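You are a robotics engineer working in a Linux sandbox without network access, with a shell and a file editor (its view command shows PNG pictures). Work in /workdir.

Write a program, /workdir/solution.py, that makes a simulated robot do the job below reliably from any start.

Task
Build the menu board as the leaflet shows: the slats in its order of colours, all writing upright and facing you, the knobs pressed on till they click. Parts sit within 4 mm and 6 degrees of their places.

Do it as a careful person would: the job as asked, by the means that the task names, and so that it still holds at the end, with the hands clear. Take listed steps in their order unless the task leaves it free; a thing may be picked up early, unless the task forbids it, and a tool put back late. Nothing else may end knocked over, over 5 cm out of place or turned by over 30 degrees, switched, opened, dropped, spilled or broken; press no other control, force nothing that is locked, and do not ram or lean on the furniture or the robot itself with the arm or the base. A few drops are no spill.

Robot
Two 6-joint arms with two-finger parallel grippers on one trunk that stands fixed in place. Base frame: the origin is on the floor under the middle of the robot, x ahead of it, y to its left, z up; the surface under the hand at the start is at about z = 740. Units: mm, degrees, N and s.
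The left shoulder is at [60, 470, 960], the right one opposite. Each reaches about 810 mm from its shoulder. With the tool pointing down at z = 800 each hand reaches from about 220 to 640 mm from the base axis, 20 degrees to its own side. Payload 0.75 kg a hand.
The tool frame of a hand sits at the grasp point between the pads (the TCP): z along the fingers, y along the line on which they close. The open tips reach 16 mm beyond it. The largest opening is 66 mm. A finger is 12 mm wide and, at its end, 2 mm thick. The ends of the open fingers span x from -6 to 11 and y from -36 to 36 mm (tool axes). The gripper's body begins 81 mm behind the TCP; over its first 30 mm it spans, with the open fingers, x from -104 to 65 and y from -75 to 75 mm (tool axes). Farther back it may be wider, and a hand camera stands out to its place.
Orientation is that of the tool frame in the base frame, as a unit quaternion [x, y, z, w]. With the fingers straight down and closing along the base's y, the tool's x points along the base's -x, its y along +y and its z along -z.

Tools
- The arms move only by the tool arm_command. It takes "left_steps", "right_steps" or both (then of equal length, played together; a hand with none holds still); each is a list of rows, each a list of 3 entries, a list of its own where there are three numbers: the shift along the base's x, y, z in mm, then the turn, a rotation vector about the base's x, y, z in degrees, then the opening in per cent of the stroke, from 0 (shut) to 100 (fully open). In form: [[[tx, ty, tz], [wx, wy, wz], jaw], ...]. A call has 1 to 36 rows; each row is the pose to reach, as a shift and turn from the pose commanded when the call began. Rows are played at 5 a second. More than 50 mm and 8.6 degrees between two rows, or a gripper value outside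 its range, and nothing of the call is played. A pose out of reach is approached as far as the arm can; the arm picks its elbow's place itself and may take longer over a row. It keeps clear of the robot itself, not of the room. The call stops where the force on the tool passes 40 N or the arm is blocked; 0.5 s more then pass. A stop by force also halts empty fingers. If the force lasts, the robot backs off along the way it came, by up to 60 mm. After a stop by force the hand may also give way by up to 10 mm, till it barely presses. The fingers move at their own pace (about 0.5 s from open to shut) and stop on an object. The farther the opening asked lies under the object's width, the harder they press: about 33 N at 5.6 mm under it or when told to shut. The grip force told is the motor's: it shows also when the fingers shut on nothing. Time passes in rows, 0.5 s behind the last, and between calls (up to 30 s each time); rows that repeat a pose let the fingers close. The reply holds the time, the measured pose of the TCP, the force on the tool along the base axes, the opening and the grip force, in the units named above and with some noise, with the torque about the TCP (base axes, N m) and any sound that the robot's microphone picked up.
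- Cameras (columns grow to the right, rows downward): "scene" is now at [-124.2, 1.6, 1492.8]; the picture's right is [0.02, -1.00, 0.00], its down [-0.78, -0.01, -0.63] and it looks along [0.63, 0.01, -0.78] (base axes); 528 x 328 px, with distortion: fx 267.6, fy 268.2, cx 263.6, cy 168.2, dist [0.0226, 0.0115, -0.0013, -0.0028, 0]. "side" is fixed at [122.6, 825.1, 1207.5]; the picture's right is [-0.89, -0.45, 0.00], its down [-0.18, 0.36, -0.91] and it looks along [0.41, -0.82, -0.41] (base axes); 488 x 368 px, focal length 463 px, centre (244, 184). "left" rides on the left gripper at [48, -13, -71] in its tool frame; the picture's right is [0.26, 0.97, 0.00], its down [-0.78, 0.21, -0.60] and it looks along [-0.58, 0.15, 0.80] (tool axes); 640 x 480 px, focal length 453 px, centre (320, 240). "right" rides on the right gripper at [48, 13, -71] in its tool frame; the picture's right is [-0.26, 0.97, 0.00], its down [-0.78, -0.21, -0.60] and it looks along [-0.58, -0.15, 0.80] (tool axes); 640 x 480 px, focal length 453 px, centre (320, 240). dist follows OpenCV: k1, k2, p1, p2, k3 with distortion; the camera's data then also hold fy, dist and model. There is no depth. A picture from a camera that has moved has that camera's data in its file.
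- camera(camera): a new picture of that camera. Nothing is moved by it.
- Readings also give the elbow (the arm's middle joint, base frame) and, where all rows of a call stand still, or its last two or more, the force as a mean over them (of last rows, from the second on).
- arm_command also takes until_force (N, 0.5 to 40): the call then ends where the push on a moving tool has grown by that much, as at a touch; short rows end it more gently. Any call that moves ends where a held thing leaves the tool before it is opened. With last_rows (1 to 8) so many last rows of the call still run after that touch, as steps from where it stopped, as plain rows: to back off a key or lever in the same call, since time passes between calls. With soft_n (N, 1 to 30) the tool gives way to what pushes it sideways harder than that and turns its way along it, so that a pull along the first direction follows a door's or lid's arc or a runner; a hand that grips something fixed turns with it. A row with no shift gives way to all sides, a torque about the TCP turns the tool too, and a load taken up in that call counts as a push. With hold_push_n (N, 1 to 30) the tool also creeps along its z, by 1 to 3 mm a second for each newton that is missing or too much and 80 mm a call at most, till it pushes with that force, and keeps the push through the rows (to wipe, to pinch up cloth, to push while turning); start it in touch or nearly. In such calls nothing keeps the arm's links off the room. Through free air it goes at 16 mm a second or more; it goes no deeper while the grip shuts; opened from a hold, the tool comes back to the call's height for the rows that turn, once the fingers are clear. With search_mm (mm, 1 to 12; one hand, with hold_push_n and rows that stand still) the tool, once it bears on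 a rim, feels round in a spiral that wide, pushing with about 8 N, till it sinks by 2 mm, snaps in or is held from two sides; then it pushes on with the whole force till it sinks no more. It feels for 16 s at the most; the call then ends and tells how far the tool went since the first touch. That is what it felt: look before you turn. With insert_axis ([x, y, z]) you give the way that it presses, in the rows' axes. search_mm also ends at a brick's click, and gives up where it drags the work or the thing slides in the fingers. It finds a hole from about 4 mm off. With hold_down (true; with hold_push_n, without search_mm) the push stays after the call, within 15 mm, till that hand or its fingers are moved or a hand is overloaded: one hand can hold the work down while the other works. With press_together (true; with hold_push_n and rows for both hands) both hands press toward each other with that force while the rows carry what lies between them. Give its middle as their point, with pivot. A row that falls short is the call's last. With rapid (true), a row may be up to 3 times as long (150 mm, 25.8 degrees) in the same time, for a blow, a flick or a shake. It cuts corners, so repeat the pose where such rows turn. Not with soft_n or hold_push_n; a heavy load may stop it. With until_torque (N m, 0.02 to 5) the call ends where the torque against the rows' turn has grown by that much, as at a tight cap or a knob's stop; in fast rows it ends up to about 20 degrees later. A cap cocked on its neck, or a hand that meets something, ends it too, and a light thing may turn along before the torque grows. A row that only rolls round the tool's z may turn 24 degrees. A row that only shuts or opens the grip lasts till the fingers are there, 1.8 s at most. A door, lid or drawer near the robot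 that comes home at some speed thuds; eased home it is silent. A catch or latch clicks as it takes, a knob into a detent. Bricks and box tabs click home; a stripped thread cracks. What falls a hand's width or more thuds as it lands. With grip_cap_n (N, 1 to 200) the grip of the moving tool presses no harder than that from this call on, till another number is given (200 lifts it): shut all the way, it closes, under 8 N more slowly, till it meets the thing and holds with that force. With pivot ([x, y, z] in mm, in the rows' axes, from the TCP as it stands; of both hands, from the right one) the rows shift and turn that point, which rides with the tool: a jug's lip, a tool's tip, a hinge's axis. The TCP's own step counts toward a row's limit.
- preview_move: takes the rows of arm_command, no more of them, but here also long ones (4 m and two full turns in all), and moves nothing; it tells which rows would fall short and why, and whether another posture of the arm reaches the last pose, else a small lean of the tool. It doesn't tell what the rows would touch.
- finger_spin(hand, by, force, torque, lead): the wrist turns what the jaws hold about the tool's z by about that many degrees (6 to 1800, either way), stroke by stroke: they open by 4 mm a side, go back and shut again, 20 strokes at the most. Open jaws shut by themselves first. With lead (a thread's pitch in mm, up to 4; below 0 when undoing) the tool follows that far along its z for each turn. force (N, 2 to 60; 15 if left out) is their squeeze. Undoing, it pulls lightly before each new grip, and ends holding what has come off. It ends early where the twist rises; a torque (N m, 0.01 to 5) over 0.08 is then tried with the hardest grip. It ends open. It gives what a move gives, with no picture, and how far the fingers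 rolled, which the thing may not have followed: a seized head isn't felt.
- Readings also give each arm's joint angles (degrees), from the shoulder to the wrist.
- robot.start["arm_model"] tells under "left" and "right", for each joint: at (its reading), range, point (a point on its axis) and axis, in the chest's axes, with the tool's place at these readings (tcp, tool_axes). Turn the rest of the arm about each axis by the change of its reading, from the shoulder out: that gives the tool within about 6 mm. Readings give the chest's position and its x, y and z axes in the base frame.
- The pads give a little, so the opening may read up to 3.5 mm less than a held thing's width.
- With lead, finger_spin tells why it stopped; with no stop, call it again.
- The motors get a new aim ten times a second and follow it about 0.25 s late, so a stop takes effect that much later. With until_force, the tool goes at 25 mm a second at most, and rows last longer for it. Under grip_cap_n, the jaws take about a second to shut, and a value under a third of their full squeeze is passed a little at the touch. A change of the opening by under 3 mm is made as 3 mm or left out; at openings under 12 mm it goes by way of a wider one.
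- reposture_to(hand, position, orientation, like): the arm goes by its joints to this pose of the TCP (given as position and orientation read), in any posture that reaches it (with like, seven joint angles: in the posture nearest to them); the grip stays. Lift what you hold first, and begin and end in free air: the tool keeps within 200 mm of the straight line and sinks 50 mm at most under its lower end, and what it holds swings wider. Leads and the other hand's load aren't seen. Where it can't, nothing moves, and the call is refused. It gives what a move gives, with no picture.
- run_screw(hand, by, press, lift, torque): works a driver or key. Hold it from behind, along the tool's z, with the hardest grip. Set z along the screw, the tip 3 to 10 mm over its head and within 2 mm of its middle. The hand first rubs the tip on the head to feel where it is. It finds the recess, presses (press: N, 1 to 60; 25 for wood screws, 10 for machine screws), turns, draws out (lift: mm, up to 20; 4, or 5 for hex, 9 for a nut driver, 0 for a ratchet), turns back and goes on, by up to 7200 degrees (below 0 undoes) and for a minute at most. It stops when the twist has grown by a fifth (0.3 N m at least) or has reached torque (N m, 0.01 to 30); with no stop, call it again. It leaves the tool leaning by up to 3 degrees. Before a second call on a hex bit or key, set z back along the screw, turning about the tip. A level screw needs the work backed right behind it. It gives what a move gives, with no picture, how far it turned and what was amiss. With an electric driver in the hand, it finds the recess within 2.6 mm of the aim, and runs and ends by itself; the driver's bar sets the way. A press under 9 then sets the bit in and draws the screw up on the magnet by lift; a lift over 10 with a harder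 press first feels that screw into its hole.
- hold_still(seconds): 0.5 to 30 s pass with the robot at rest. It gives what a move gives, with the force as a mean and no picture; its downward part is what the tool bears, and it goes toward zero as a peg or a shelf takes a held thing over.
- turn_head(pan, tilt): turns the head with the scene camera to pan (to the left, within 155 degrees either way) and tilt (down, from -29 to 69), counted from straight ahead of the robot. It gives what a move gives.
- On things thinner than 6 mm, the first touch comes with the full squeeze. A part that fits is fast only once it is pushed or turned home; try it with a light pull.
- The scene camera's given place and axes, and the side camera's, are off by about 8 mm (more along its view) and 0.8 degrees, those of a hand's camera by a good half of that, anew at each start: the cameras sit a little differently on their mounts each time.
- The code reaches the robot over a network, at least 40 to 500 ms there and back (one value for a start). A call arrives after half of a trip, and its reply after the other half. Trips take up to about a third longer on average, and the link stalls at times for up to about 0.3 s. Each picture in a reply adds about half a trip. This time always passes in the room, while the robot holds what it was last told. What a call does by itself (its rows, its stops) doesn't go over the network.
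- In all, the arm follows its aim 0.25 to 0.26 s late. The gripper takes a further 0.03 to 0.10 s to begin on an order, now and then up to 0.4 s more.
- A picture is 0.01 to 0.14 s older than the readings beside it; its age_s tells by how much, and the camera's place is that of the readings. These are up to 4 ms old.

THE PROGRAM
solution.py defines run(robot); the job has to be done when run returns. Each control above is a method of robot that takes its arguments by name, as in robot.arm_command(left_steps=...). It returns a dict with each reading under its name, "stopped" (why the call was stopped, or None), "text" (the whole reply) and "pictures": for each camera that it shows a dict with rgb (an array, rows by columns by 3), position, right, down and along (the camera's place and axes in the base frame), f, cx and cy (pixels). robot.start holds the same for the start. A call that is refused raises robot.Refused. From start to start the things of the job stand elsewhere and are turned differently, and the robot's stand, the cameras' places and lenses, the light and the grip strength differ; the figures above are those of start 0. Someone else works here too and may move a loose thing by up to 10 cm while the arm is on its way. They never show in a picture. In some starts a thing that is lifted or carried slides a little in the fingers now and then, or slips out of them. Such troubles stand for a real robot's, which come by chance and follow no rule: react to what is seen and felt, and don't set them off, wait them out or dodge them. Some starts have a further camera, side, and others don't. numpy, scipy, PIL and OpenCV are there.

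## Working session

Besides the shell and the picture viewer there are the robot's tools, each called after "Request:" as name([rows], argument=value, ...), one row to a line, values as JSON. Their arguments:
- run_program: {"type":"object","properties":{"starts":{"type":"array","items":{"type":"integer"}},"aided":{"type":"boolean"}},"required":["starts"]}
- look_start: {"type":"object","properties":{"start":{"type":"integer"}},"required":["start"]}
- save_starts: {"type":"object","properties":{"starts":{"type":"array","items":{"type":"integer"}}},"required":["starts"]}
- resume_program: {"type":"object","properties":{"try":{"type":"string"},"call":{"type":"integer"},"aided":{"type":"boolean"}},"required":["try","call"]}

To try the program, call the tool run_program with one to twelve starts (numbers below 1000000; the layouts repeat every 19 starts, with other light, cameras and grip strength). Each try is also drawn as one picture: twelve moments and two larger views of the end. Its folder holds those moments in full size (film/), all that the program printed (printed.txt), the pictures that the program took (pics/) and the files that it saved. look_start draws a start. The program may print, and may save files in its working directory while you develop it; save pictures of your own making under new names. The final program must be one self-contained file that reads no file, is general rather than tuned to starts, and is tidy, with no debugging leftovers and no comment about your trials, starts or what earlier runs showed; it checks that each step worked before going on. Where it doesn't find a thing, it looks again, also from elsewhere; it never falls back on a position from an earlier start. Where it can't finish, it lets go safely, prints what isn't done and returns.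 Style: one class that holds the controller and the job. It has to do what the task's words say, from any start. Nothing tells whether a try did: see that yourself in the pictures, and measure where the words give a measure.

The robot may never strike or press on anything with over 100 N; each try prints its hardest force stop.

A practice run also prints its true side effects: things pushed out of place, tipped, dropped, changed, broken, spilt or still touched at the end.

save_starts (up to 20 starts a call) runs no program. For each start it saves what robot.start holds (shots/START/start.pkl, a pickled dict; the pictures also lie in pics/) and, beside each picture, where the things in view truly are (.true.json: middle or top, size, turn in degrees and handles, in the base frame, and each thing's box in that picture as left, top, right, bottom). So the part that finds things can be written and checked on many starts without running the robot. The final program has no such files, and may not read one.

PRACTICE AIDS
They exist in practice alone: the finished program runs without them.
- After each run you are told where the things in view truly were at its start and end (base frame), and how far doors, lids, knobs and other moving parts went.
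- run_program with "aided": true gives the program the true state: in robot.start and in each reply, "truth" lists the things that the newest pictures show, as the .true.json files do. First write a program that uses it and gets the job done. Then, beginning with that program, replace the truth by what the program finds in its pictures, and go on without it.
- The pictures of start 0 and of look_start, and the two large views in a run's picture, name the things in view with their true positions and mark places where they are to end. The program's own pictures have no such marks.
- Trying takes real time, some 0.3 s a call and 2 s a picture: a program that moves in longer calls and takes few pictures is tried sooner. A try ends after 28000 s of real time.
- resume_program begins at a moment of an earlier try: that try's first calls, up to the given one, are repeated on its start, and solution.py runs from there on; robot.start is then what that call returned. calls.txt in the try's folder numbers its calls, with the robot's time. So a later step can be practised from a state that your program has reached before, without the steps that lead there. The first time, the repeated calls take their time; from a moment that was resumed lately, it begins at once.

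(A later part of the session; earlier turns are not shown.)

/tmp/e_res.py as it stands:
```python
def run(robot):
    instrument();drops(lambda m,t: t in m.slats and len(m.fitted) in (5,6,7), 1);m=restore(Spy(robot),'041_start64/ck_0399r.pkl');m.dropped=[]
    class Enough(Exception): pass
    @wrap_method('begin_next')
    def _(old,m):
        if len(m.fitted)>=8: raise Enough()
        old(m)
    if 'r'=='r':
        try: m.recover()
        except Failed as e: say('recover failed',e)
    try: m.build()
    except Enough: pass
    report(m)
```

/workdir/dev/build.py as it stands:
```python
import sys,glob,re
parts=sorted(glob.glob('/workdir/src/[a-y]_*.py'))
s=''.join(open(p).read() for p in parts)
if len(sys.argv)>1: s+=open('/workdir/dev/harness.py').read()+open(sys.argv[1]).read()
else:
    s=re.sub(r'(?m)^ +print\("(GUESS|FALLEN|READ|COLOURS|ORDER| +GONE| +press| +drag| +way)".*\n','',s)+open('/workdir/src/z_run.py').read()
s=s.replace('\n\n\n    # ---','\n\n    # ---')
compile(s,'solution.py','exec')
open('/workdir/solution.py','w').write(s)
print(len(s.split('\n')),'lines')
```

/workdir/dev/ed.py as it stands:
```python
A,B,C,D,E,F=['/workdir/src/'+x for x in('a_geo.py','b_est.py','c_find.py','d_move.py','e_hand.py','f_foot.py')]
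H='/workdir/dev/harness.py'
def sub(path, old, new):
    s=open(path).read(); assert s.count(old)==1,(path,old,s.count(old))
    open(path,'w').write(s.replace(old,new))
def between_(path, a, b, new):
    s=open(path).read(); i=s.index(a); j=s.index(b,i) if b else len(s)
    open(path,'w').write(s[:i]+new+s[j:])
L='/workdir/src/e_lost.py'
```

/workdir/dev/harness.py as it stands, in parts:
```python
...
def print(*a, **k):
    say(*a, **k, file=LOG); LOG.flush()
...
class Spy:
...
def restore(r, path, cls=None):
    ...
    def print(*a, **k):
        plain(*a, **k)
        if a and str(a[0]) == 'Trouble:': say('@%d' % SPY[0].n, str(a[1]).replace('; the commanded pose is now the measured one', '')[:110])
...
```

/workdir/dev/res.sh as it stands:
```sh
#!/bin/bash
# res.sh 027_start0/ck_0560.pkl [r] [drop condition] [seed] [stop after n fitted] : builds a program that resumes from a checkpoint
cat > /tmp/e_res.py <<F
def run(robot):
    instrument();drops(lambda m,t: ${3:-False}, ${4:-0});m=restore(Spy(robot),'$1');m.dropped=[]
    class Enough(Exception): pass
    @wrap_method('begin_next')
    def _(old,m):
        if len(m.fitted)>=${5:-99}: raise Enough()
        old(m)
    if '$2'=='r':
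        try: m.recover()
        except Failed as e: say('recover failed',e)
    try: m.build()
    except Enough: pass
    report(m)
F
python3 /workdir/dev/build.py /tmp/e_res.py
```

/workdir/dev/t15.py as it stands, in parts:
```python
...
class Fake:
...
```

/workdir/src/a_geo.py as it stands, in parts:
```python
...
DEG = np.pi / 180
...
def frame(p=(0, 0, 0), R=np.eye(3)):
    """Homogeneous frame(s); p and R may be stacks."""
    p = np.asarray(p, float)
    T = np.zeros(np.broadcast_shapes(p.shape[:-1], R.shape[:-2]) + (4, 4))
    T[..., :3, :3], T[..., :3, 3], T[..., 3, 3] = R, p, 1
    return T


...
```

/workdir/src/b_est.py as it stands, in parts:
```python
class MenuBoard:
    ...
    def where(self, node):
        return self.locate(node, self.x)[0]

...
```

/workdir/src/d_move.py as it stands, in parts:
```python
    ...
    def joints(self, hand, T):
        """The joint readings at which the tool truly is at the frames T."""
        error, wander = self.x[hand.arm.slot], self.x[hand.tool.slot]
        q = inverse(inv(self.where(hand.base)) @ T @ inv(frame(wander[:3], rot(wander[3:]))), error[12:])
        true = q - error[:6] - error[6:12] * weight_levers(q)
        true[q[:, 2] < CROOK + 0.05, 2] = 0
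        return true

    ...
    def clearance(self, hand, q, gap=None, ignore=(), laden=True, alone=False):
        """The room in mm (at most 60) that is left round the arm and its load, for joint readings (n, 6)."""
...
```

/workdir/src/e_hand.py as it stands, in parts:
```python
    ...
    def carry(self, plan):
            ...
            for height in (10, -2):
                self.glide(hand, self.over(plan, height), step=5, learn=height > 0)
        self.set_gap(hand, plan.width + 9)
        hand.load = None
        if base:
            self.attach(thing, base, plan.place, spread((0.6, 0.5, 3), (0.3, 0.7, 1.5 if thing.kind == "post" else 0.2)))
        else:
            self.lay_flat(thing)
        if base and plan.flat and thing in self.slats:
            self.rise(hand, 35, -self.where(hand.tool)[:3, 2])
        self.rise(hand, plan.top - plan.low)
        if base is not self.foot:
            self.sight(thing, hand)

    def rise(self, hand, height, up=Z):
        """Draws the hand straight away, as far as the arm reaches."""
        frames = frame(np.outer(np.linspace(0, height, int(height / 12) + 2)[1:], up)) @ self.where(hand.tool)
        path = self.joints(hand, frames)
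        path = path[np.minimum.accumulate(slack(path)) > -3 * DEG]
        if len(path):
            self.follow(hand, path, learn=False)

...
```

View /workdir/runs/042_start64/film.png

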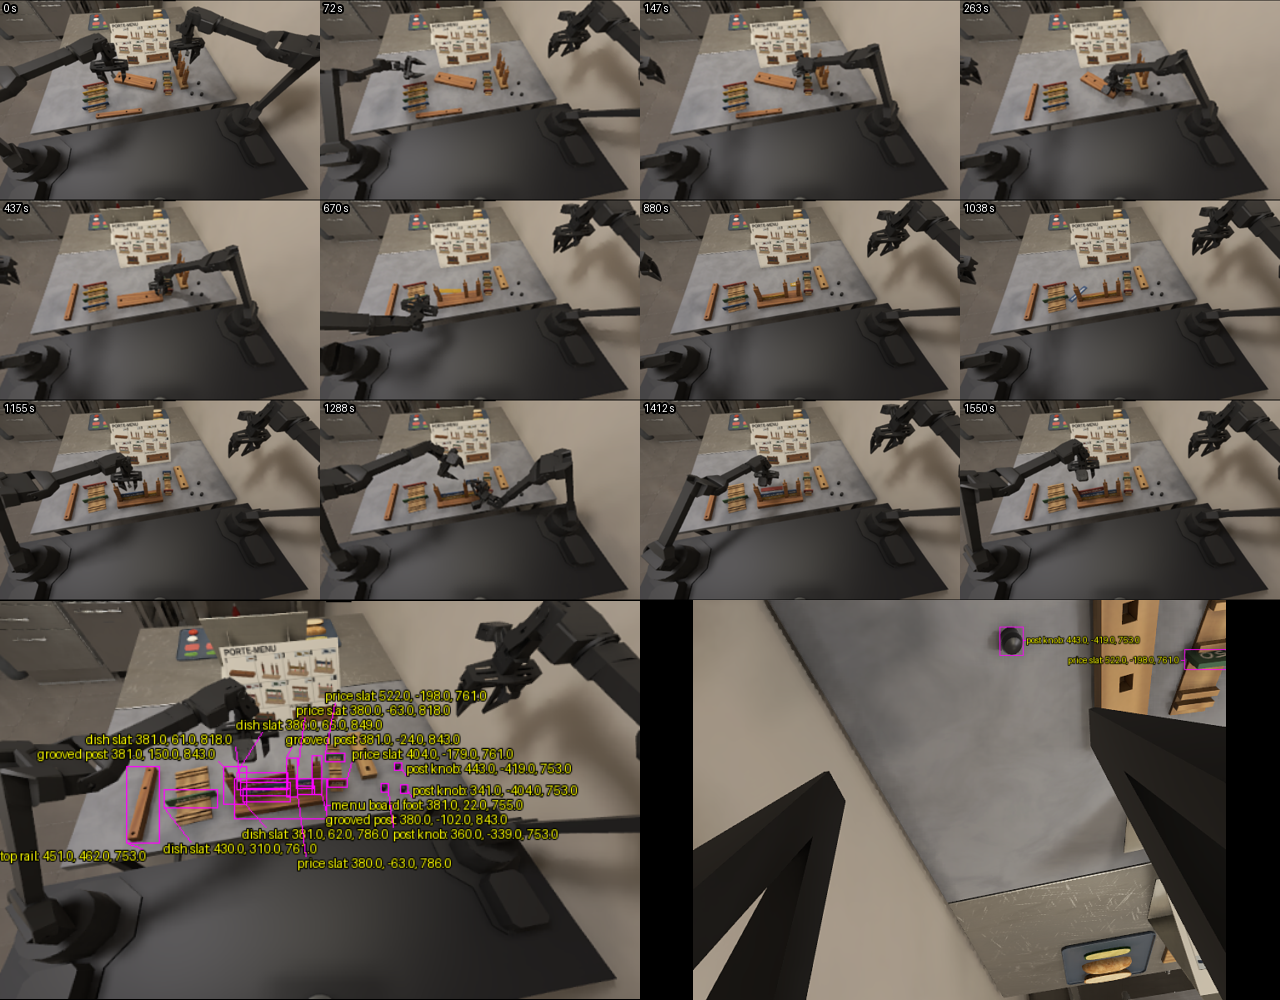

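```bash
cd /workdir; sed -n '/FIT dish call 713/,$p' runs/042_start64/log.txt | cut -c1-250; ls runs/042_start64/v07[3-6]*; cat dev/pp.py
```

```text
FIT dish call 713 t 1452 left cost 47 low 21 grip [-9.2 11.   0. ] yaw 45.0 tilt 90.0
READ dish [0.88  nan 0.25  nan]
    look 735 right !dish:5/26 !dish:44/74
    look 741 right !dish:5/27
      inch left dish at [-0.28 -0.43  6.4 ] want [ 0.18  0.28 -2.2 ] got [-0.63  0.5  -2.45] dcmd [ 0.03  0.3  -0.15  0.08  0.34  0.17] dq [0.   0.26 0.08 0.05 0.08 0.11] lag [-0.25 -0.52 -0.87 -0.39  0.23  0.13] f [-5.1, 2.8, 2.3]
      inch left dish at [-0.91  0.06  3.95] want [ 0.59 -0.04 -0.6 ] got [ 0.21 -0.12  0.21] dcmd [ 0.03  0.18 -0.24 -0.    0.03 -0.47] dq [-0.02  0.15 -0.35  0.02  0.17 -0.01] lag [-0.22 -0.48 -1.1  -0.36  0.5   0.18] f [-5.0, 2.5, 1.7]
      inch left dish at [-0.71 -0.05  4.16] want [ 0.46  0.04 -0.6 ] got [ 0.61 -0.25 -0.6 ] dcmd [ 0.04  0.07 -0.02 -0.03 -0.37  0.46] dq [ 0.01  0.23 -0.33 -0.02  0.06  0.07] lag [-0.17 -0.45 -0.99 -0.39  0.35 -0.28] f [-4.5, 2.9, 2.4]
      inch left dish at [-0.1  -0.3   3.56] want [ 0.06  0.2  -2.2 ] got [-0.05 -0.29 -1.24] dcmd [ 0.04  0.17  0.51  0.03 -0.12  0.3 ] dq [-0.02  0.02  0.1   0.11 -0.2   0.34] lag [-0.14 -0.61 -0.67 -0.39 -0.07  0.11] f [0.6, -0.2, 2.1]
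      inch left dish at [-0.14 -0.59  2.32] want [ 0.09  0.39 -2.2 ] got [ 0.93  0.92 -3.07] dcmd [ 0.61  0.2   0.07  0.06 -0.06  0.27] dq [ 0.16  0.3   0.06  0.03 -0.12  0.1 ] lag [-0.09 -0.46 -0.25 -0.48  0.01  0.06] f [-3.1, 1.1, 2.1]
      inch left dish at [ 0.79  0.33 -0.75] want [-0.51 -0.21 -2.2 ] got [ 0.19  0.15 -1.17] dcmd [-0.62  0.26 -0.44  0.06 -0.01  0.21] dq [ 0.03  0.21 -0.1  -0.03  0.06  0.31] lag [ 0.37 -0.56 -0.24 -0.44  0.07  0.23] f [-1.2, 0.5, 1.6]
      inch left dish at [ 0.97  0.48 -1.92] want [-0.63 -0.31 -2.2 ] got [-1.08 -1.18 -0.84] dcmd [-0.07  0.25 -0.03  0.06 -0.03  0.22] dq [-0.17 -0.03  0.15  0.05 -0.21  0.44] lag [-0.28 -0.51 -0.59 -0.35 -0.    0.14] f [0.5, 0.0, 1.3]
      inch left dish at [-0.1  -0.71 -2.76] want [ 0.07  0.46 -2.2 ] got [-1.28  0.77 -4.08] dcmd [ 0.04  0.29 -0.12  0.1   0.36  0.19] dq [-0.02  0.58 -0.06  0.01  0.29  0.  ] lag [-0.18 -0.23 -0.77 -0.33  0.18 -0.07] f [-4.0, 2.7, 1.4]
   feel 750 True steps 8 [0. 0.] [-0.06 -1.41 -6.84] [-4.0, 2.7, 1.4]
    look 754 right !dish:4/27 !dish:42/73
   est [380.8  59.8 850.8] yaw -90.7 tilt 0.0 true [381.  61. 818.] yaw -90 tilt 0 | foot [380.2  20.3 755.7] yaw -90.7 tilt 0.0 true [381.  22. 755.] yaw -90 tilt 0
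    look 764 left !post:5/39 !post:24/46 !post:9/15 !dish:20/43 !dish:25/47 !dish:54/94
    look 767 left !post:12/35 !price:6/15
runs/042_start64/v0732.jpg
runs/042_start64/v0735.jpg
runs/042_start64/v0739.jpg
runs/042_start64/v0741.jpg
runs/042_start64/v0752.jpg
runs/042_start64/v0754.jpg
runs/042_start64/v0761.jpg
runs/042_start64/v0764.jpg
runs/042_start64/v0767.jpg
import sys,glob,os
def pics(run):
    d='/workdir/runs/'+run
    calls=[int(l.split()[0]) for l in open(d+'/calls.txt') if l.split()[-1]=='camera']
    fs=sorted((f for f in glob.glob(d+'/pics/*.png') if not os.path.basename(f).startswith('000_')),key=lambda f:int(os.path.basename(f).split('_')[0]))
    return dict(zip(calls,fs))
import cv2,numpy as np
p=pics(sys.argv[1]);a,b=int(sys.argv[2]),int(sys.argv[3]);ims=[]
for c,f in p.items():
    if a<=c<=b:
        im=cv2.resize(cv2.imread(f),(533,400));cv2.putText(im,'%d %s'%(c,os.path.basename(f)),(5,18),0,.55,(0,255,255),2);ims.append(im)
ims=ims[:12];ims+=[np.zeros_like(ims[0])]*(-len(ims)%3)
cv2.imwrite(sys.argv[4],np.vstack([np.hstack(ims[i:i+3]) for i in range(0,len(ims),3)]))
```

```bash
cd /workdir; python3 - <<'E'
import cv2,numpy as np,glob
fs=sorted(glob.glob('runs/042_start64/v07[3-6]*'))[1:]
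ims=[]
for f in fs:
    im=cv2.resize(cv2.imread(f),(640,480));cv2.putText(im,f[-9:],(5,18),0,.6,(0,255,255),2);ims.append(im)
ims+=[np.zeros_like(ims[0])]*(-len(ims)%3)
cv2.imwrite('/tmp/a.png',np.vstack([np.hstack(ims[i:i+3]) for i in range(0,len(ims),3)]))
E
```

```text
(no output)
```

View /tmp/a.png

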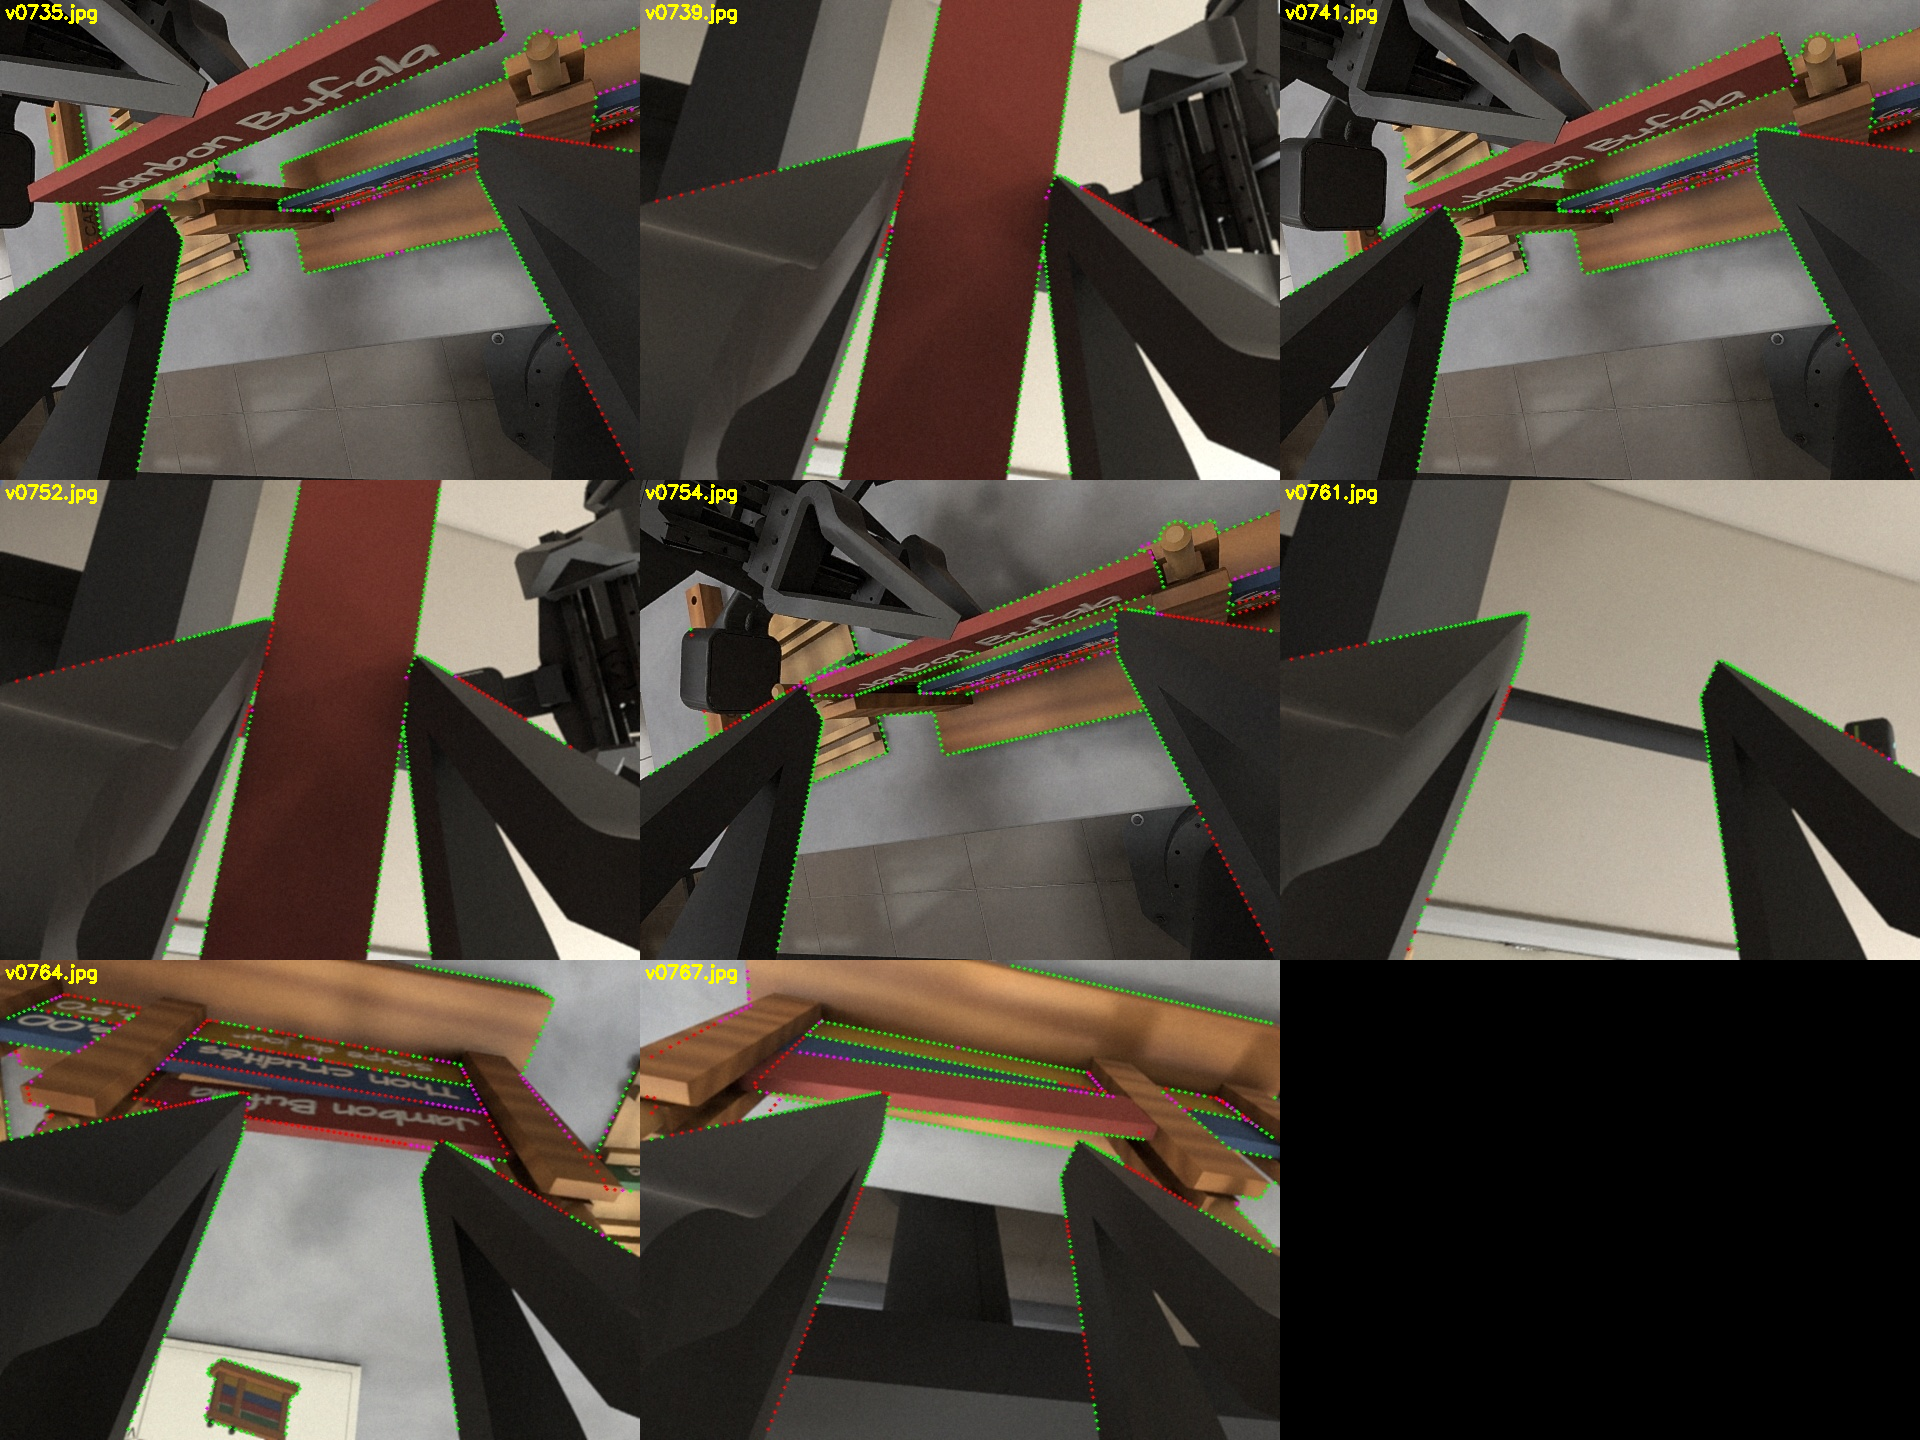

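```bash
cd /workdir; ls runs/042_start64 | grep -v "^v0\|^ck_"; awk '$1>=750' runs/042_start64/calls.txt | head -30; ls runs/042_start64/film; cat > /tmp/q.py <<'E'
exec(open('/workdir/dev/mock.py').read())
import glob
print(sorted(glob.glob('/workdir/runs/042_start64/ck_*'))[-4:])
m=restore(Fake(),sorted(glob.glob('/workdir/runs/042_start64/ck_07*'))[-2].split('runs/')[1])
p=m.left.plan
print(p.low,p.top,p.entry)
G=m.where(m.foot)@p.place@p.grip
print(G.round(2))
col=m.joints(m.left,frame(np.outer(np.linspace(p.top,p.low,8),Z))@G);print((col/DEG).round())
for h in (p.entry,p.low+10,p.low,p.low-5):
    print(h,m.clearance(m.left,m.joints(m.left,(frame(h*Z)@G)[None]),41,[p.thing],laden=False,alone=True))
E
cd dev; python3 /tmp/q.py
```

```text
calls.txt
film
film.png
log.txt
pics
printed.txt
solution.py
750 1509.7 s arm_command
751 1511.0 s hold_still
752 1511.3 s camera
753 1512.9 s hold_still
754 1513.2 s camera
755 1521.8 s arm_command
756 1524.4 s arm_command
757 1526.2 s arm_command
758 1527.8 s arm_command
759 1530.6 s arm_command
760 1531.9 s hold_still
761 1532.2 s camera
762 1538.7 s arm_command
763 1540.0 s hold_still
764 1540.3 s camera
765 1547.0 s arm_command
766 1548.2 s hold_still
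767 1548.5 s camera
768 1549.4 s camera
00_0s.png
01_72s.png
02_147s.png
03_263s.png
04_437s.png
05_670s.png
06_880s.png
07_1038s.png
08_1155s.png
09_1288s.png
10_1412s.png
11_1550s.png
['/workdir/runs/042_start64/ck_0698.pkl', '/workdir/runs/042_start64/ck_0759.pkl', '/workdir/runs/042_start64/ck_0767.pkl', '/workdir/runs/042_start64/ck_end.pkl']
20.869565217391298 120.0 65.0
[[  0.7    0.    -0.72 391.86]
 [ -0.72  -0.    -0.7   68.83]
 [ -0.     1.     0.   850.75]
 [  0.     0.     0.     1.  ]]
[[ -28.   51.   66.  -85.  105. -153.]
 [ -28.   52.   66.  -85.  105. -152.]
 [ -28.   54.   66.  -84.  105. -150.]
 [ -28.   56.   65.  -84.  104. -149.]
 [ -28.   57.   65.  -84.  104. -148.]
 [ -28.   59.   64.  -83.  104. -146.]
 [ -28.   61.   63.  -83.  104. -145.]
 [ -28.   63.   63.  -83.  104. -144.]]
65.0 [18.5]
30.869565217391298 [14.49]
20.869565217391298 [7.26]
15.869565217391298 [3.67]
```

```bash
cd /workdir; python3 - <<'E'
exec(open('/workdir/dev/ed.py').read())
sub(E,"""        if base and plan.flat and thing in self.slats:
            self.rise(hand, 35, -self.where(hand.tool)[:3, 2])
""","""        if base and plan.flat and thing in self.slats:  # it lies on the lower finger, and mustn't be drawn along itself and out of a groove
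            self.rise(hand, 30, -np.sign(plan.grip[1, 2]) * self.where(thing)[:3, 1])
""")
E
grep -n "^FIT\|^ASIDE\|^DRAG" runs/041_start64/log.txt | cut -c1-150; grep -n "^FIT\|^ASIDE\|^DRAG" runs/040_start66/log.txt | cut -c1-150; dev/res.sh 041_start64/ck_0191.pkl n "t in m.posts" 3 3
```

```text
22:ASIDE rail call 65 t 164 left cost 5 low 9 grip [ 3.  0. 12.] yaw 180.0 tilt 180.0
26:DRAG foot call 88 t 217
36:DRAG foot call 124 t 307
42:DRAG foot call 147 t 354
48:DRAG foot call 169 t 396
54:FIT post call 192 t 440 right cost 12 low 0 grip [ 8.7  0.  31.7] yaw 180.0 tilt 140.0
70:FIT post call 234 t 514 right cost 3 low 0 grip [-1.2  0.  36.4] yaw -0.0 tilt 170.0
80:FIT post call 269 t 567 right cost 3 low 0 grip [ 6.2  0.  34.4] yaw 180.0 tilt 160.0
91:FIT dish call 304 t 618 left cost 22 low 32 grip [20.3  0.  20.9] yaw 180.0 tilt 165.0
103:FIT dish call 337 t 687 left cost 69 low 56 grip [-9.2 11.   0. ] yaw 45.0 tilt 90.0
114:FIT price call 382 t 774 right cost 36 low 72 grip [ 3.   0.  20.5] yaw 180.0 tilt 180.0
26:ASIDE rail call 48 t 104 left cost 0 low 0 grip [ 3.  0. 12.] yaw 180.0 tilt 180.0
30:ASIDE knob call 72 t 170 right cost 0 low 0 grip [ 0.  3. 13.] yaw -90.0 tilt 180.0
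34:DRAG foot call 96 t 221
45:DRAG foot call 133 t 295
51:FIT post call 155 t 330 right cost 7 low 0 grip [ 7.6  0.  33.2] yaw 180.0 tilt 150.0
62:FIT post call 189 t 377 right cost 3 low 0 grip [ 6.2  0.  34.4] yaw 180.0 tilt 160.0
77:FIT post call 227 t 419 right cost 4 low 0 grip [-6.2  0.  34.4] yaw -0.0 tilt 160.0
89:FIT dish call 262 t 461 left cost 22 low 32 grip [20.3  0.  20.9] yaw 180.0 tilt 165.0
99:FIT price call 301 t 516 right cost 36 low 72 grip [ 3.   0.  20.5] yaw 180.0 tilt 180.0
111:FIT dish call 339 t 567 left cost 7 low 13 grip [ 2.1  0.  20.7] yaw 180.0 tilt 175.0
127:FIT price call 377 t 617 right cost 20 low 40 grip [ 3.   0.  20.5] yaw 180.0 tilt 180.0
137:FIT dish call 413 t 662 left cost 0 low 0 grip [-3.9  0.  20.2] yaw -0.0 tilt 175.0
151:FIT price call 449 t 710 right cost 3 low 5 grip [-3.9  0.  20.2] yaw -0.0 tilt 175.0
163:FIT dish call 484 t 759 left cost 0 low 0 grip [-3.9  0.  20.2] yaw -0.0 tilt 175.0
177:FIT price call 520 t 807 right cost 0 low 0 grip [ 3.   0.  20.5] yaw 180.0 tilt 180.0
189:FIT rail call 558 t 855 left cost 3 low 0 grip [ 1.2  0.  12.4] yaw 180.0 tilt 170.0
197:FIT knob call 591 t 898 right cost 7 low 0 grip [ 2.4 -0.  13.2] yaw -0.0 tilt 150.0
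216:FIT knob call 641 t 969 right cost 0 low 0 grip [ 3.  0. 13.] yaw 180.0 tilt 180.0
241:FIT knob call 697 t 1043 right cost 0 low 0 grip [ 0.  3. 13.] yaw -90.0 tilt 180.0
2182 lines
```

Request:
resume_program(try="041_start64", call=191, aided=true)

```text
start 64: the program ran to its end; ended at 3184 s after 1451 calls; force stops 0; side effects: none; picture: runs/043_start64/film.png
truly, at the start (base frame, mm): menu board foot middle [547.0, 38.0, 755.0], turned 65.0 degrees; grooved post middle [444.0, -302.0, 839.0], turned -89.0 degrees; grooved post middle [524.0, -301.0, 839.0], turned -89.0 degrees; grooved post middle [604.0, -300.0, 839.0], turned -89.0 degrees; dish slat middle [494.0, 315.0, 761.0], turned -84.0 degrees; dish slat middle [375.0, 304.0, 761.0], turned -84.0 degrees; dish slat middle [554.0, 321.0, 761.0], turned -84.0 degrees; dish slat middle [435.0, 310.0, 761.0], turned -84.0 degrees; price slat middle [466.0, -188.0, 761.0], turned -99.0 degrees; price slat middle [585.0, -207.0, 761.0], turned -99.0 degrees; price slat middle [407.0, -179.0, 761.0], turned -99.0 degrees; price slat middle [525.0, -198.0, 761.0], turned -99.0 degrees; top rail middle [296.0, 161.0, 753.0], turned -92.0 degrees; post knob middle [443.0, -419.0, 753.0], turned 178.0 degrees; post knob middle [360.0, -339.0, 753.0], turned 23.0 degrees; post knob middle [341.0, -404.0, 753.0], turned -64.0 degrees
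truly, at the end (base frame, mm): menu board foot middle [381.0, 22.0, 755.0], turned -90.0 degrees; grooved post middle [488.0, 109.0, 752.0], turned 50.0 degrees; grooved post middle [674.0, -98.0, 753.0], turned 165.0 degrees; grooved post middle [381.0, -24.0, 843.0], turned -90.0 degrees; dish slat middle [494.0, 315.0, 761.0], turned -84.0 degrees; dish slat middle [375.0, 304.0, 761.0], turned -84.0 degrees; dish slat middle [554.0, 321.0, 761.0], turned -84.0 degrees; dish slat middle [435.0, 310.0, 761.0], turned -84.0 degrees; price slat middle [556.0, -192.0, 761.0], turned -96.0 degrees; price slat middle [701.0, -237.0, 747.0], turned -95.0 degrees; price slat middle [496.0, -195.0, 761.0], turned -95.0 degrees; price slat middle [616.0, -199.0, 761.0], turned -97.0 degrees; top rail middle [451.0, 462.0, 753.0], turned -2.0 degrees; post knob middle [443.0, -419.0, 753.0], turned 178.0 degrees; post knob middle [360.0, -339.0, 753.0], turned 23.0 degrees; post knob middle [341.0, -404.0, 753.0], turned -64.0 degrees
@206 DROP post at [427.  94. 982.]
@208 dropped on purpose
@263 DROP post at [ 600. -261.  902.]
@265 dropped on purpose
@484 DROP post at [ 566. -236.  897.]
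@486 dropped on purpose
@823 the post doesn't go in
@1064 the post doesn't go in
@1298 the post doesn't go in
@1548 no way to fit the post
@1562 no way to fit the post
@1578 no way to fit the post
@1586 no way to fit the post
@1598 no way to fit the post
@1612 no way to fit the post
@1625 no way to fit the post
@1640 no way to fit the post
END fitted 2 pressed [] calls 1641
```

```bash
cd /workdir; grep -v "inch\|    look" runs/043_start64/log.txt | cut -c1-220 | head -150
```

```text
  way 1 [380.45  20.31 -90.79] strokes 0 [] []
FIT post call 192 t 440 right cost 12 low 0 grip [ 8.7  0.  31.7] yaw 180.0 tilt 140.0
   SLID 205 post [ 1.5   0.29 -0.31] [0.3  0.2  0.09] gap 22.8
   [207 arm_command] heard: thud, thud
   est [427.   93.7 981.7] yaw -90.0 tilt 7.5 true [ 446. -301.  883.] yaw -90 tilt 0 | foot [380.1  20.1 755. ] yaw -90.8 tilt 0.0 true [381.  22. 755.] yaw -90 tilt 0
Trouble: dropped on purpose
RECOVER call 208
FALLEN post [468.7 -41.  759. ] yaw -23.8 tilt 88.6 0.15 [0.1]
FALLEN post [476.1 -37.1 752.4] yaw -20.3 tilt 90.0 0.15 [0.09 0.18]
ADOPT call 222 post [476.1 -37.1 752. ] yaw -20.3 tilt 90.0 up [ 0. -1.  0.] on None true [474. -41. 752.] yaw -20 tilt 90
  way 1 [380.03  19.94 -90.81] strokes 0 [] ['post']
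ASIDE post call 226 t 514 right cost 110 low 9 grip [ -0.   -9.6 -14.1] yaw 90.0 tilt 50.0
   est [500.1  44.6 751.9] yaw -5.0 tilt 90.0 true [498.  29. 752.] yaw -5 tilt 90 | foot [380.   20.  755.2] yaw -90.8 tilt 0.1 true [381.  22. 755.] yaw -90 tilt 0
  way 1 [380.01  19.97 -90.81] strokes 0 [] []
FIT post call 249 t 554 right cost 12 low 0 grip [ 8.7  0.  31.7] yaw 180.0 tilt 140.0
   est [ 600.5 -260.9  902.2] yaw -89.4 tilt 1.4 true [ 604. -300.  880.] yaw -89 tilt 1 | foot [380.   20.  755.3] yaw -90.8 tilt 0.1 true [381.  22. 755.] yaw -90 tilt 0
Trouble: dropped on purpose
RECOVER call 265
FALLEN post [ 599.  -260.7  755.9] yaw 88.5 tilt 89.8 0.15 [0.19]
FALLEN post [ 588.  -260.9  754. ] yaw 139.9 tilt 88.6 0.16 [0.18 0.17]
ADOPT call 280 post [ 588.  -260.9  752. ] yaw -22.0 tilt 90.0 up [-1. -0. -0.] on None true [ 606. -255.  752.] yaw -89 tilt 90
FALLEN post [ 590.9 -259.7  753.1] yaw 89.9 tilt 90.1 0.13 [0.18]
FALLEN post [ 602.8 -258.8  752.4] yaw 89.4 tilt 89.8 0.16 [0.2 0.2]
ADOPT call 299 post [ 602.8 -258.8  752. ] yaw 89.4 tilt 90.0 up [ 0.  1. -0.] on None true [ 606. -255.  752.] yaw -89 tilt 90
  way 1 [379.92  20.07 -90.77] strokes 0 [] ['post']
RAKE call 303 right [-24.     0.     0.01] [ 609.9 -260.1  782.7] yaw 180.0 tilt 170.0 from [ 604.4 -260.1  752. ] yaw 90.7 tilt 90.0
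FALLEN post [ 561.  -264.3  758. ] yaw 87.7 tilt 91.6 0.13 [0.22]
FALLEN post [ 566.  -262.3  754.4] yaw 111.9 tilt 88.8 0.13 [0.18 0.1 ]
ADOPT call 322 post [ 566.  -262.3  752. ] yaw 104.1 tilt 90.0 up [-1.  0. -0.] on None true [ 586. -257.  752.] yaw -89 tilt 90
FALLEN post [ 565.9 -261.5  754.2] yaw 178.6 tilt 88.2 0.14 [0.16]
FALLEN post [ 559.5 -262.7  753. ] yaw -85.7 tilt 89.5 0.1 [0.16 0.09]
ADOPT call 341 post [ 559.5 -262.7  752. ] yaw -85.8 tilt 90.0 up [-0. -1. -0.] on None true [ 586. -257.  752.] yaw -89 tilt 90
FALLEN post [ 570.7 -260.2  755.8] yaw 90.2 tilt 90.7 0.11 [0.15]
FALLEN post [ 569.4 -261.5  753.5] yaw -90.5 tilt 89.9 0.12 [0.19 0.18]
ADOPT call 361 post [ 569.4 -261.5  752. ] yaw -90.5 tilt 90.0 up [0. 1. 0.] on None true [ 586. -257.  752.] yaw -89 tilt 90
  way 1 [380.02  20.05 -90.73] strokes 0 [] ['post']
RAKE call 367 right [48.    0.    0.02] [ 572.4 -259.9  782.7] yaw -165.0 tilt 170.0 from [ 567.1 -261.3  752. ] yaw -89.5 tilt 90.0
FALLEN post [ 624.1 -258.9  752.2] yaw -89.5 tilt 90.0 0.16 [0.2]
FALLEN post [ 624.4 -258.9  752.7] yaw 90.9 tilt 89.8 0.17 [0.2  0.19]
ADOPT call 386 post [ 624.4 -258.9  752. ] yaw 90.9 tilt 90.0 up [ 0. -1.  0.] on None true [ 630. -254.  752.] yaw -89 tilt 90
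FALLEN post [ 624.5 -259.1  755.2] yaw 90.9 tilt 88.0 0.17 [0.23]
FALLEN post [ 617.6 -258.1  756.6] yaw 90.0 tilt 88.6 0.17 [0.2 0.2]
ADOPT call 405 post [ 617.6 -258.1  752. ] yaw 90.2 tilt 90.0 up [ 0. -1. -0.] on None true [ 630. -254.  752.] yaw -89 tilt 90
FALLEN post [ 621.3 -258.6  752.7] yaw -89.1 tilt 89.6 0.16 [0.22]
FALLEN post [ 626.8 -258.3  753.1] yaw 72.2 tilt 90.7 0.16 [0.17 0.18]
ADOPT call 424 post [ 626.8 -258.3  752. ] yaw 141.4 tilt 90.0 up [-1.  0. -0.] on None true [ 630. -254.  752.] yaw -89 tilt 90
FALLEN post [ 624.2 -258.5  752.6] yaw -89.3 tilt 90.5 0.16 [0.22]
FALLEN post [ 624.1 -258.6  752.9] yaw 90.8 tilt 89.3 0.2 [0.26 0.27]
ADOPT call 444 post [ 624.1 -258.6  752. ] yaw 90.8 tilt 90.0 up [-0.  1. -0.] on None true [ 630. -254.  752.] yaw -89 tilt 90
  way 1 [379.86  19.98 -90.73] strokes 0 [] ['post']
ASIDE post call 447 t 1057 right cost 64 low 9 grip [ 0.  10.4 25.4] yaw -90.0 tilt 70.0
   est [ 291.4 -146.6  752. ] yaw -179.3 tilt 90.0 true [ 295. -145.  752.] yaw 1 tilt 90 | foot [379.9  20.  755.4] yaw -90.7 tilt 0.1 true [381.  22. 755.] yaw -90 tilt 0
  way 1 [379.89  20.   -90.73] strokes 0 [] []
FIT post call 470 t 1101 right cost 12 low 0 grip [ 8.7  0.  31.7] yaw 180.0 tilt 140.0
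   est [ 567.3 -236.3  897.3] yaw -92.7 tilt 9.1 true [ 521. -300.  882.] yaw -89 tilt 0 | foot [379.9  20.  755.5] yaw -90.7 tilt 0.1 true [381.  22. 755.] yaw -90 tilt 0
Trouble: dropped on purpose
RECOVER call 486
   GONE price rack 22.0 78.0
GUESS price rack [0.31 0.23 0.21 0.16] [ 494. -202.] -101
FALLEN post [ 550.8 -197.4  764.3] yaw 172.3 tilt 86.8 0.19 [0.23]
FALLEN post [ 552.1 -199.1  755.7] yaw -19.2 tilt 91.2 0.19 [0.26 0.23]
ADOPT call 502 post [ 552.1 -199.1  755.7] yaw -19.2 tilt 91.2 up [ 0.98  0.2  -0.02] on None true [ 556. -178.  757.] yaw 168 tilt 90
GUESS price rack [0.73 0.23 0.22 0.16] [ 492. -196.] -100
  way 1 [379.89  19.94 -90.74] strokes 0 [] ['post']
RAKE call 512 right [ 39.34 146.82  -1.38] [ 548.8 -204.8  774.7] yaw 60.0 tilt 150.0 from [ 552.6 -198.3  753.4] yaw 1.2 tilt 88.9
   GONE price rack 0.0 75.0
GUESS price rack [0.3  0.19 0.19 0.17] [544. -86.] -68
FALLEN post [594.4 -49.3 762.3] yaw -156.0 tilt 87.6 0.18 [0.22]
FALLEN post [597.5 -50.  755.4] yaw 20.9 tilt 91.2 0.2 [0.23 0.23]
ADOPT call 531 post [597.5 -50.  752. ] yaw 20.8 tilt 90.0 up [-0.  1.  0.] on None true [590. -33. 757.] yaw -160 tilt 90
GUESS price rack [0.64 0.28 0.25 0.23] [546. -84.] -66
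FALLEN post [593.4 -52.6 762.1] yaw 22.8 tilt 96.7 0.1 [0.13]
FALLEN post [595.4 -49.5 759. ] yaw -161.6 tilt 86.3 0.1 [0.15 0.13]
ADOPT call 552 post [595.4 -49.5 759. ] yaw -161.6 tilt 86.3 up [-0.18 -0.98  0.06] on None true [590. -33. 757.] yaw -160 tilt 90
FALLEN post [596.4 -48.5 755.7] yaw -158.0 tilt 92.7 0.09 [0.16]
FALLEN post [596.2 -46.7 755.1] yaw -159.4 tilt 90.2 0.1 [0.16 0.14]
ADOPT call 572 post [596.2 -46.7 755.1] yaw -159.4 tilt 90.2 up [-0.15 -0.99 -0.  ] on None true [590. -33. 757.] yaw -160 tilt 90
  way 1 [379.87  19.99 -90.69] strokes 0 [] ['post', 'price', 'price']
  way 4 [379.57  -5.   -90.69] strokes 1 [] ['post', 'price', 'price']
  way 5 [379.27 -30.   -90.69] strokes 1 [] ['post', 'price', 'price']
  way 4 [380.18  44.99 -90.69] strokes 1 [] ['post', 'price', 'price']
  way 6 [379.39  45.   -90.  ] strokes 1 [] ['post', 'price', 'price']
  way 9 [384.66 -30.85 -90.  ] strokes 1 [] ['post', 'price', 'price']
  way 6 [378.97 -55.   -90.69] strokes 1 [] ['post', 'price', 'price']
  way 11 [358.78  17.45 -90.  ] strokes 1 [] ['post', 'price', 'price']
  way 12 [358.78  -7.55 -90.  ] strokes 1 [] ['post', 'price', 'price']
  way 5 [380.48  69.99 -90.69] strokes 1 [] ['post', 'price', 'price', 'knob']
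  way 13 [358.78 -32.55 -90.  ] strokes 1 [] ['post', 'post', 'price', 'price']
  way 7 [378.67 -80.   -90.69] strokes 1 [] ['post', 'price', 'price']
  way 14 [358.78 -57.55 -90.  ] strokes 1 [] ['post', 'post', 'price', 'price']
  way 14 [358.78  42.45 -90.  ] strokes 2 [] ['post', 'price', 'price']
  way 9 [379.39  70.   -90.  ] strokes 2 [] ['post', 'price', 'price']
  way 15 [358.78 -82.55 -90.  ] strokes 1 [] ['post', 'post', 'price', 'price']
  way 9 [419.51  64.72 -90.  ] strokes 2 [] ['post', 'price', 'price', 'knob']
  way 8 [ 378.37 -105.    -90.69] strokes 1 [] ['post', 'price', 'price']
  way 15 [358.78  67.45 -90.  ] strokes 2 [] ['post', 'price', 'price']
  way 16 [ 358.78 -107.55  -90.  ] strokes 1 [] ['post', 'post', 'price', 'price']
  way 17 [299.25 109.61 -90.  ] strokes 2 [] ['post', 'price', 'price', 'knob']
  way 21 [305.28 112.11 -90.  ] strokes 2 [] ['post', 'price', 'price', 'knob']
  way 18 [292.78 133.76 -90.  ] strokes 2 [] ['post', 'price', 'price', 'knob']
  way 28 [300.54 134.78 -90.  ] strokes 1 [] ['post', 'price', 'price', 'knob']
  way 27 [300.54 159.78 -90.  ] strokes 1 [] ['post', 'price', 'price', 'knob']
FIT post call 579 t 1383 left cost 37 low 0 grip [-0.  -9.6 30.1] yaw 90.0 tilt 130.0
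   UNSEEN 593 post
   UNSEEN 596 post
   feel 611 True steps 6 [0. 0.] [ 0.19 -0.31 -4.2 ] [1.4, -1.9, -0.1]
   feel 631 True steps 5 [0.3  0.78] [-1.31 -0.87 -4.57] [0.0, -2.4, -1.2]
   feel 652 True steps 6 [-0.71 -0.59] [ 0.42 -2.02 -3.86] [0.5, -2.3, -0.8]
   feel 673 True steps 6 [ 0.97 -0.1 ] [ 0.14  0.14 -3.65] [0.2, -0.9, 0.9]
   feel 696 True steps 8 [-0.91  1.03] [-1.99 -1.09 -5.02] [1.0, -1.6, 0.9]
   feel 722 True steps 11 [ 0.5  -1.85] [ 1.78 -0.3  -6.19] [0.8, -0.4, 2.0]
   feel 746 True steps 9 [0.18 2.21] [-2.2  -1.51 -4.67] [0.0, -2.2, 0.2]
   feel 771 True steps 10 [-0.92 -1.91] [ 1.21 -2.12 -5.83] [0.0, 0.1, 1.0]
   feel 792 True steps 6 [1.48 0.93] [-1.53  2.07 -5.15] [0.6, -1.5, -0.8]
   feel 814 True steps 7 [-1.65  0.46] [-0.5  -2.63 -5.74] [1.1, -2.2, 0.2]
   est [378.1 149.2 878.4] yaw -90.6 tilt 3.6 true [379. 149. 862.] yaw -90 tilt 176 | foot [380.   20.1 755.7] yaw -90.8 tilt 0.2 true [381.  22. 755.] yaw -90 tilt 0
Trouble: the post doesn't go in
RECOVER call 823
   GONE price rack 17.0 67.0
GUESS price rack [0.3  0.23 0.22 0.18] [548. -88.] -70
GUESS price rack [0.1  0.1  0.07 0.07] [324. 218.] -97
GUESS price rack [0.63 0.24 0.21 0.18] [546. -86.] -67
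FIT post call 835 t 1748 left cost 37 low 0 grip [-0.  -9.6 30.1] yaw 90.0 tilt 130.0
   UNSEEN 839 post
   feel 855 True steps 7 [0. 0.] [ 0.03 -0.08 -3.97] [0.3, -1.9, 0.5]
   feel 878 True steps 8 [0.3  0.78] [-0.4   0.02 -4.75] [0.1, -2.6, 2.3]
   feel 900 True steps 7 [-0.71 -0.59] [ 0.55 -1.26 -4.68] [1.7, -2.5, -0.6]
   feel 921 True steps 6 [ 0.97 -0.1 ] [ 0.3   0.33 -4.58] [0.1, -1.9, -1.0]
   feel 945 True steps 9 [-0.91  1.03] [-0.75 -2.3  -4.19] [1.1, -1.9, 0.3]
   feel 966 True steps 6 [ 0.5  -1.85] [ 1.07  0.26 -5.08] [-0.4, -1.3, 3.1]
   feel 987 True steps 6 [0.18 2.21] [-2.14 -0.75 -4.88] [1.5, -2.8, 0.8]
   feel 1009 True steps 7 [-0.92 -1.91] [ 1.03 -1.93 -4.23] [1.5, -1.9, 0.3]
   feel 1030 True steps 6 [1.48 0.94] [-0.37  1.58 -3.98] [0.6, -1.4, -0.2]
   feel 1055 True steps 10 [-1.65  0.46] [ 0.63  0.55 -2.82] [0.2, -2.6, 6.2]
   est [378.2 149.2 881.7] yaw -91.1 tilt 4.3 true [378. 149. 862.] yaw -91 tilt 176 | foot [380.   20.2 755.5] yaw -90.7 tilt 0.1 true [381.  22. 755.] yaw -90 tilt 0
Trouble: the post doesn't go in
RECOVER call 1064
   GONE price rack 16.0 66.0
GUESS price rack [0.27 0.24 0.18 0.18] [546. -86.] -65
GUESS price rack [0.11 0.11 0.08 0.  ] [370. 236.] -20
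GUESS price rack [0.69 0.23 0.21 0.18] [546. -84.] -66
FIT post call 1077 t 2061 left cost 37 low 0 grip [-0.  -9.6 30.1] yaw 90.0 tilt 130.0
   UNSEEN 1081 post
   feel 1098 True steps 8 [0. 0.] [ 0.54  0.43 -4.77] [-0.7, -2.0, 3.7]
   feel 1118 True steps 5 [0.3  0.78] [-1.26  0.62 -4.11] [1.7, -1.9, -0.9]
   feel 1139 True steps 6 [-0.71 -0.59] [ 0.73 -0.71 -4.69] [0.8, -1.9, 2.0]
   feel 1161 True steps 7 [ 0.97 -0.1 ] [ 0.45  0.15 -4.96] [0.5, -1.4, 3.2]
   feel 1181 True steps 5 [-0.91  1.03] [-1.86 -1.53 -3.55] [0.2, -1.0, 0.0]
   feel 1203 True steps 7 [ 0.5  -1.85] [ 0.97  0.01 -5.18] [1.0, -0.4, 1.6]
   feel 1226 True steps 8 [0.18 2.21] [-2.6  -0.32 -4.53] [0.8, -1.9, 1.2]
```

View /workdir/runs/043_start64/film.png

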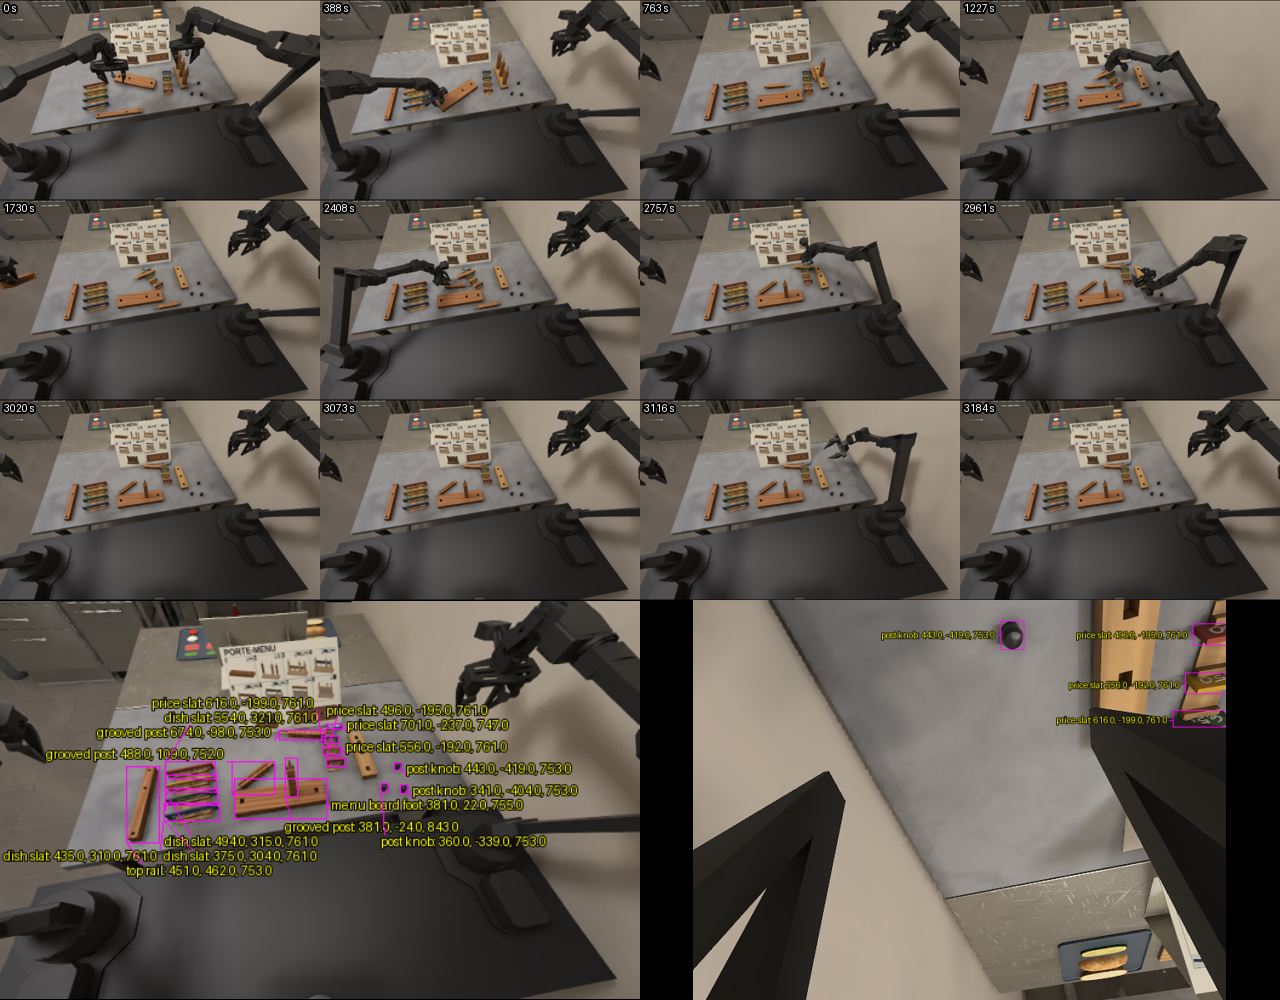

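```bash
cd /workdir; grep -H "slipped out\|thud" runs/0[23]*/printed.txt runs/040*/printed.txt | cut -c1-150; echo; grep -H "SLID" runs/03*/log.txt runs/040*/log.txt | cut -c1-130 | awk '{print $1,$3,$4,$5,$6,$7,$8,$9,$10,$11,$12,$13,$14}' | wc -l; for d in runs/039_* runs/040_* runs/036_*; do echo $d $(stat -c %y $d/solution.py | cut -c12-19) $(stat -c %y $d/film.png | cut -c12-19) $(wc -l < $d/calls.txt); done
```

```text
29
runs/039_start61 00:11:34 00:00:00 823
runs/039_start62 00:11:33 00:00:00 839
runs/039_start63 00:11:36 00:00:00 725
runs/039_start64 00:11:53 00:00:00 424
runs/039_start65 00:11:53 00:00:00 702
runs/039_start66 00:11:36 00:00:00 510
runs/040_start61 01:04:21 00:00:00 846
runs/040_start64 01:04:22 00:00:00 779
runs/040_start66 01:04:23 00:00:00 745
runs/036_start51 16:29:37 00:00:00 728
runs/036_start52 16:29:37 00:00:00 679
runs/036_start53 16:29:36 00:00:00 2471
runs/036_start54 16:29:58 00:00:00 733
runs/036_start55 16:29:12 00:00:00 756
runs/036_start56 16:29:57 00:00:00 879
runs/036_start57 16:29:11 00:00:00 822
runs/036_start58 16:29:12 00:00:00 782
runs/036_start59 16:29:37 00:00:00 775
runs/036_start60 16:29:12 00:00:00 710
```

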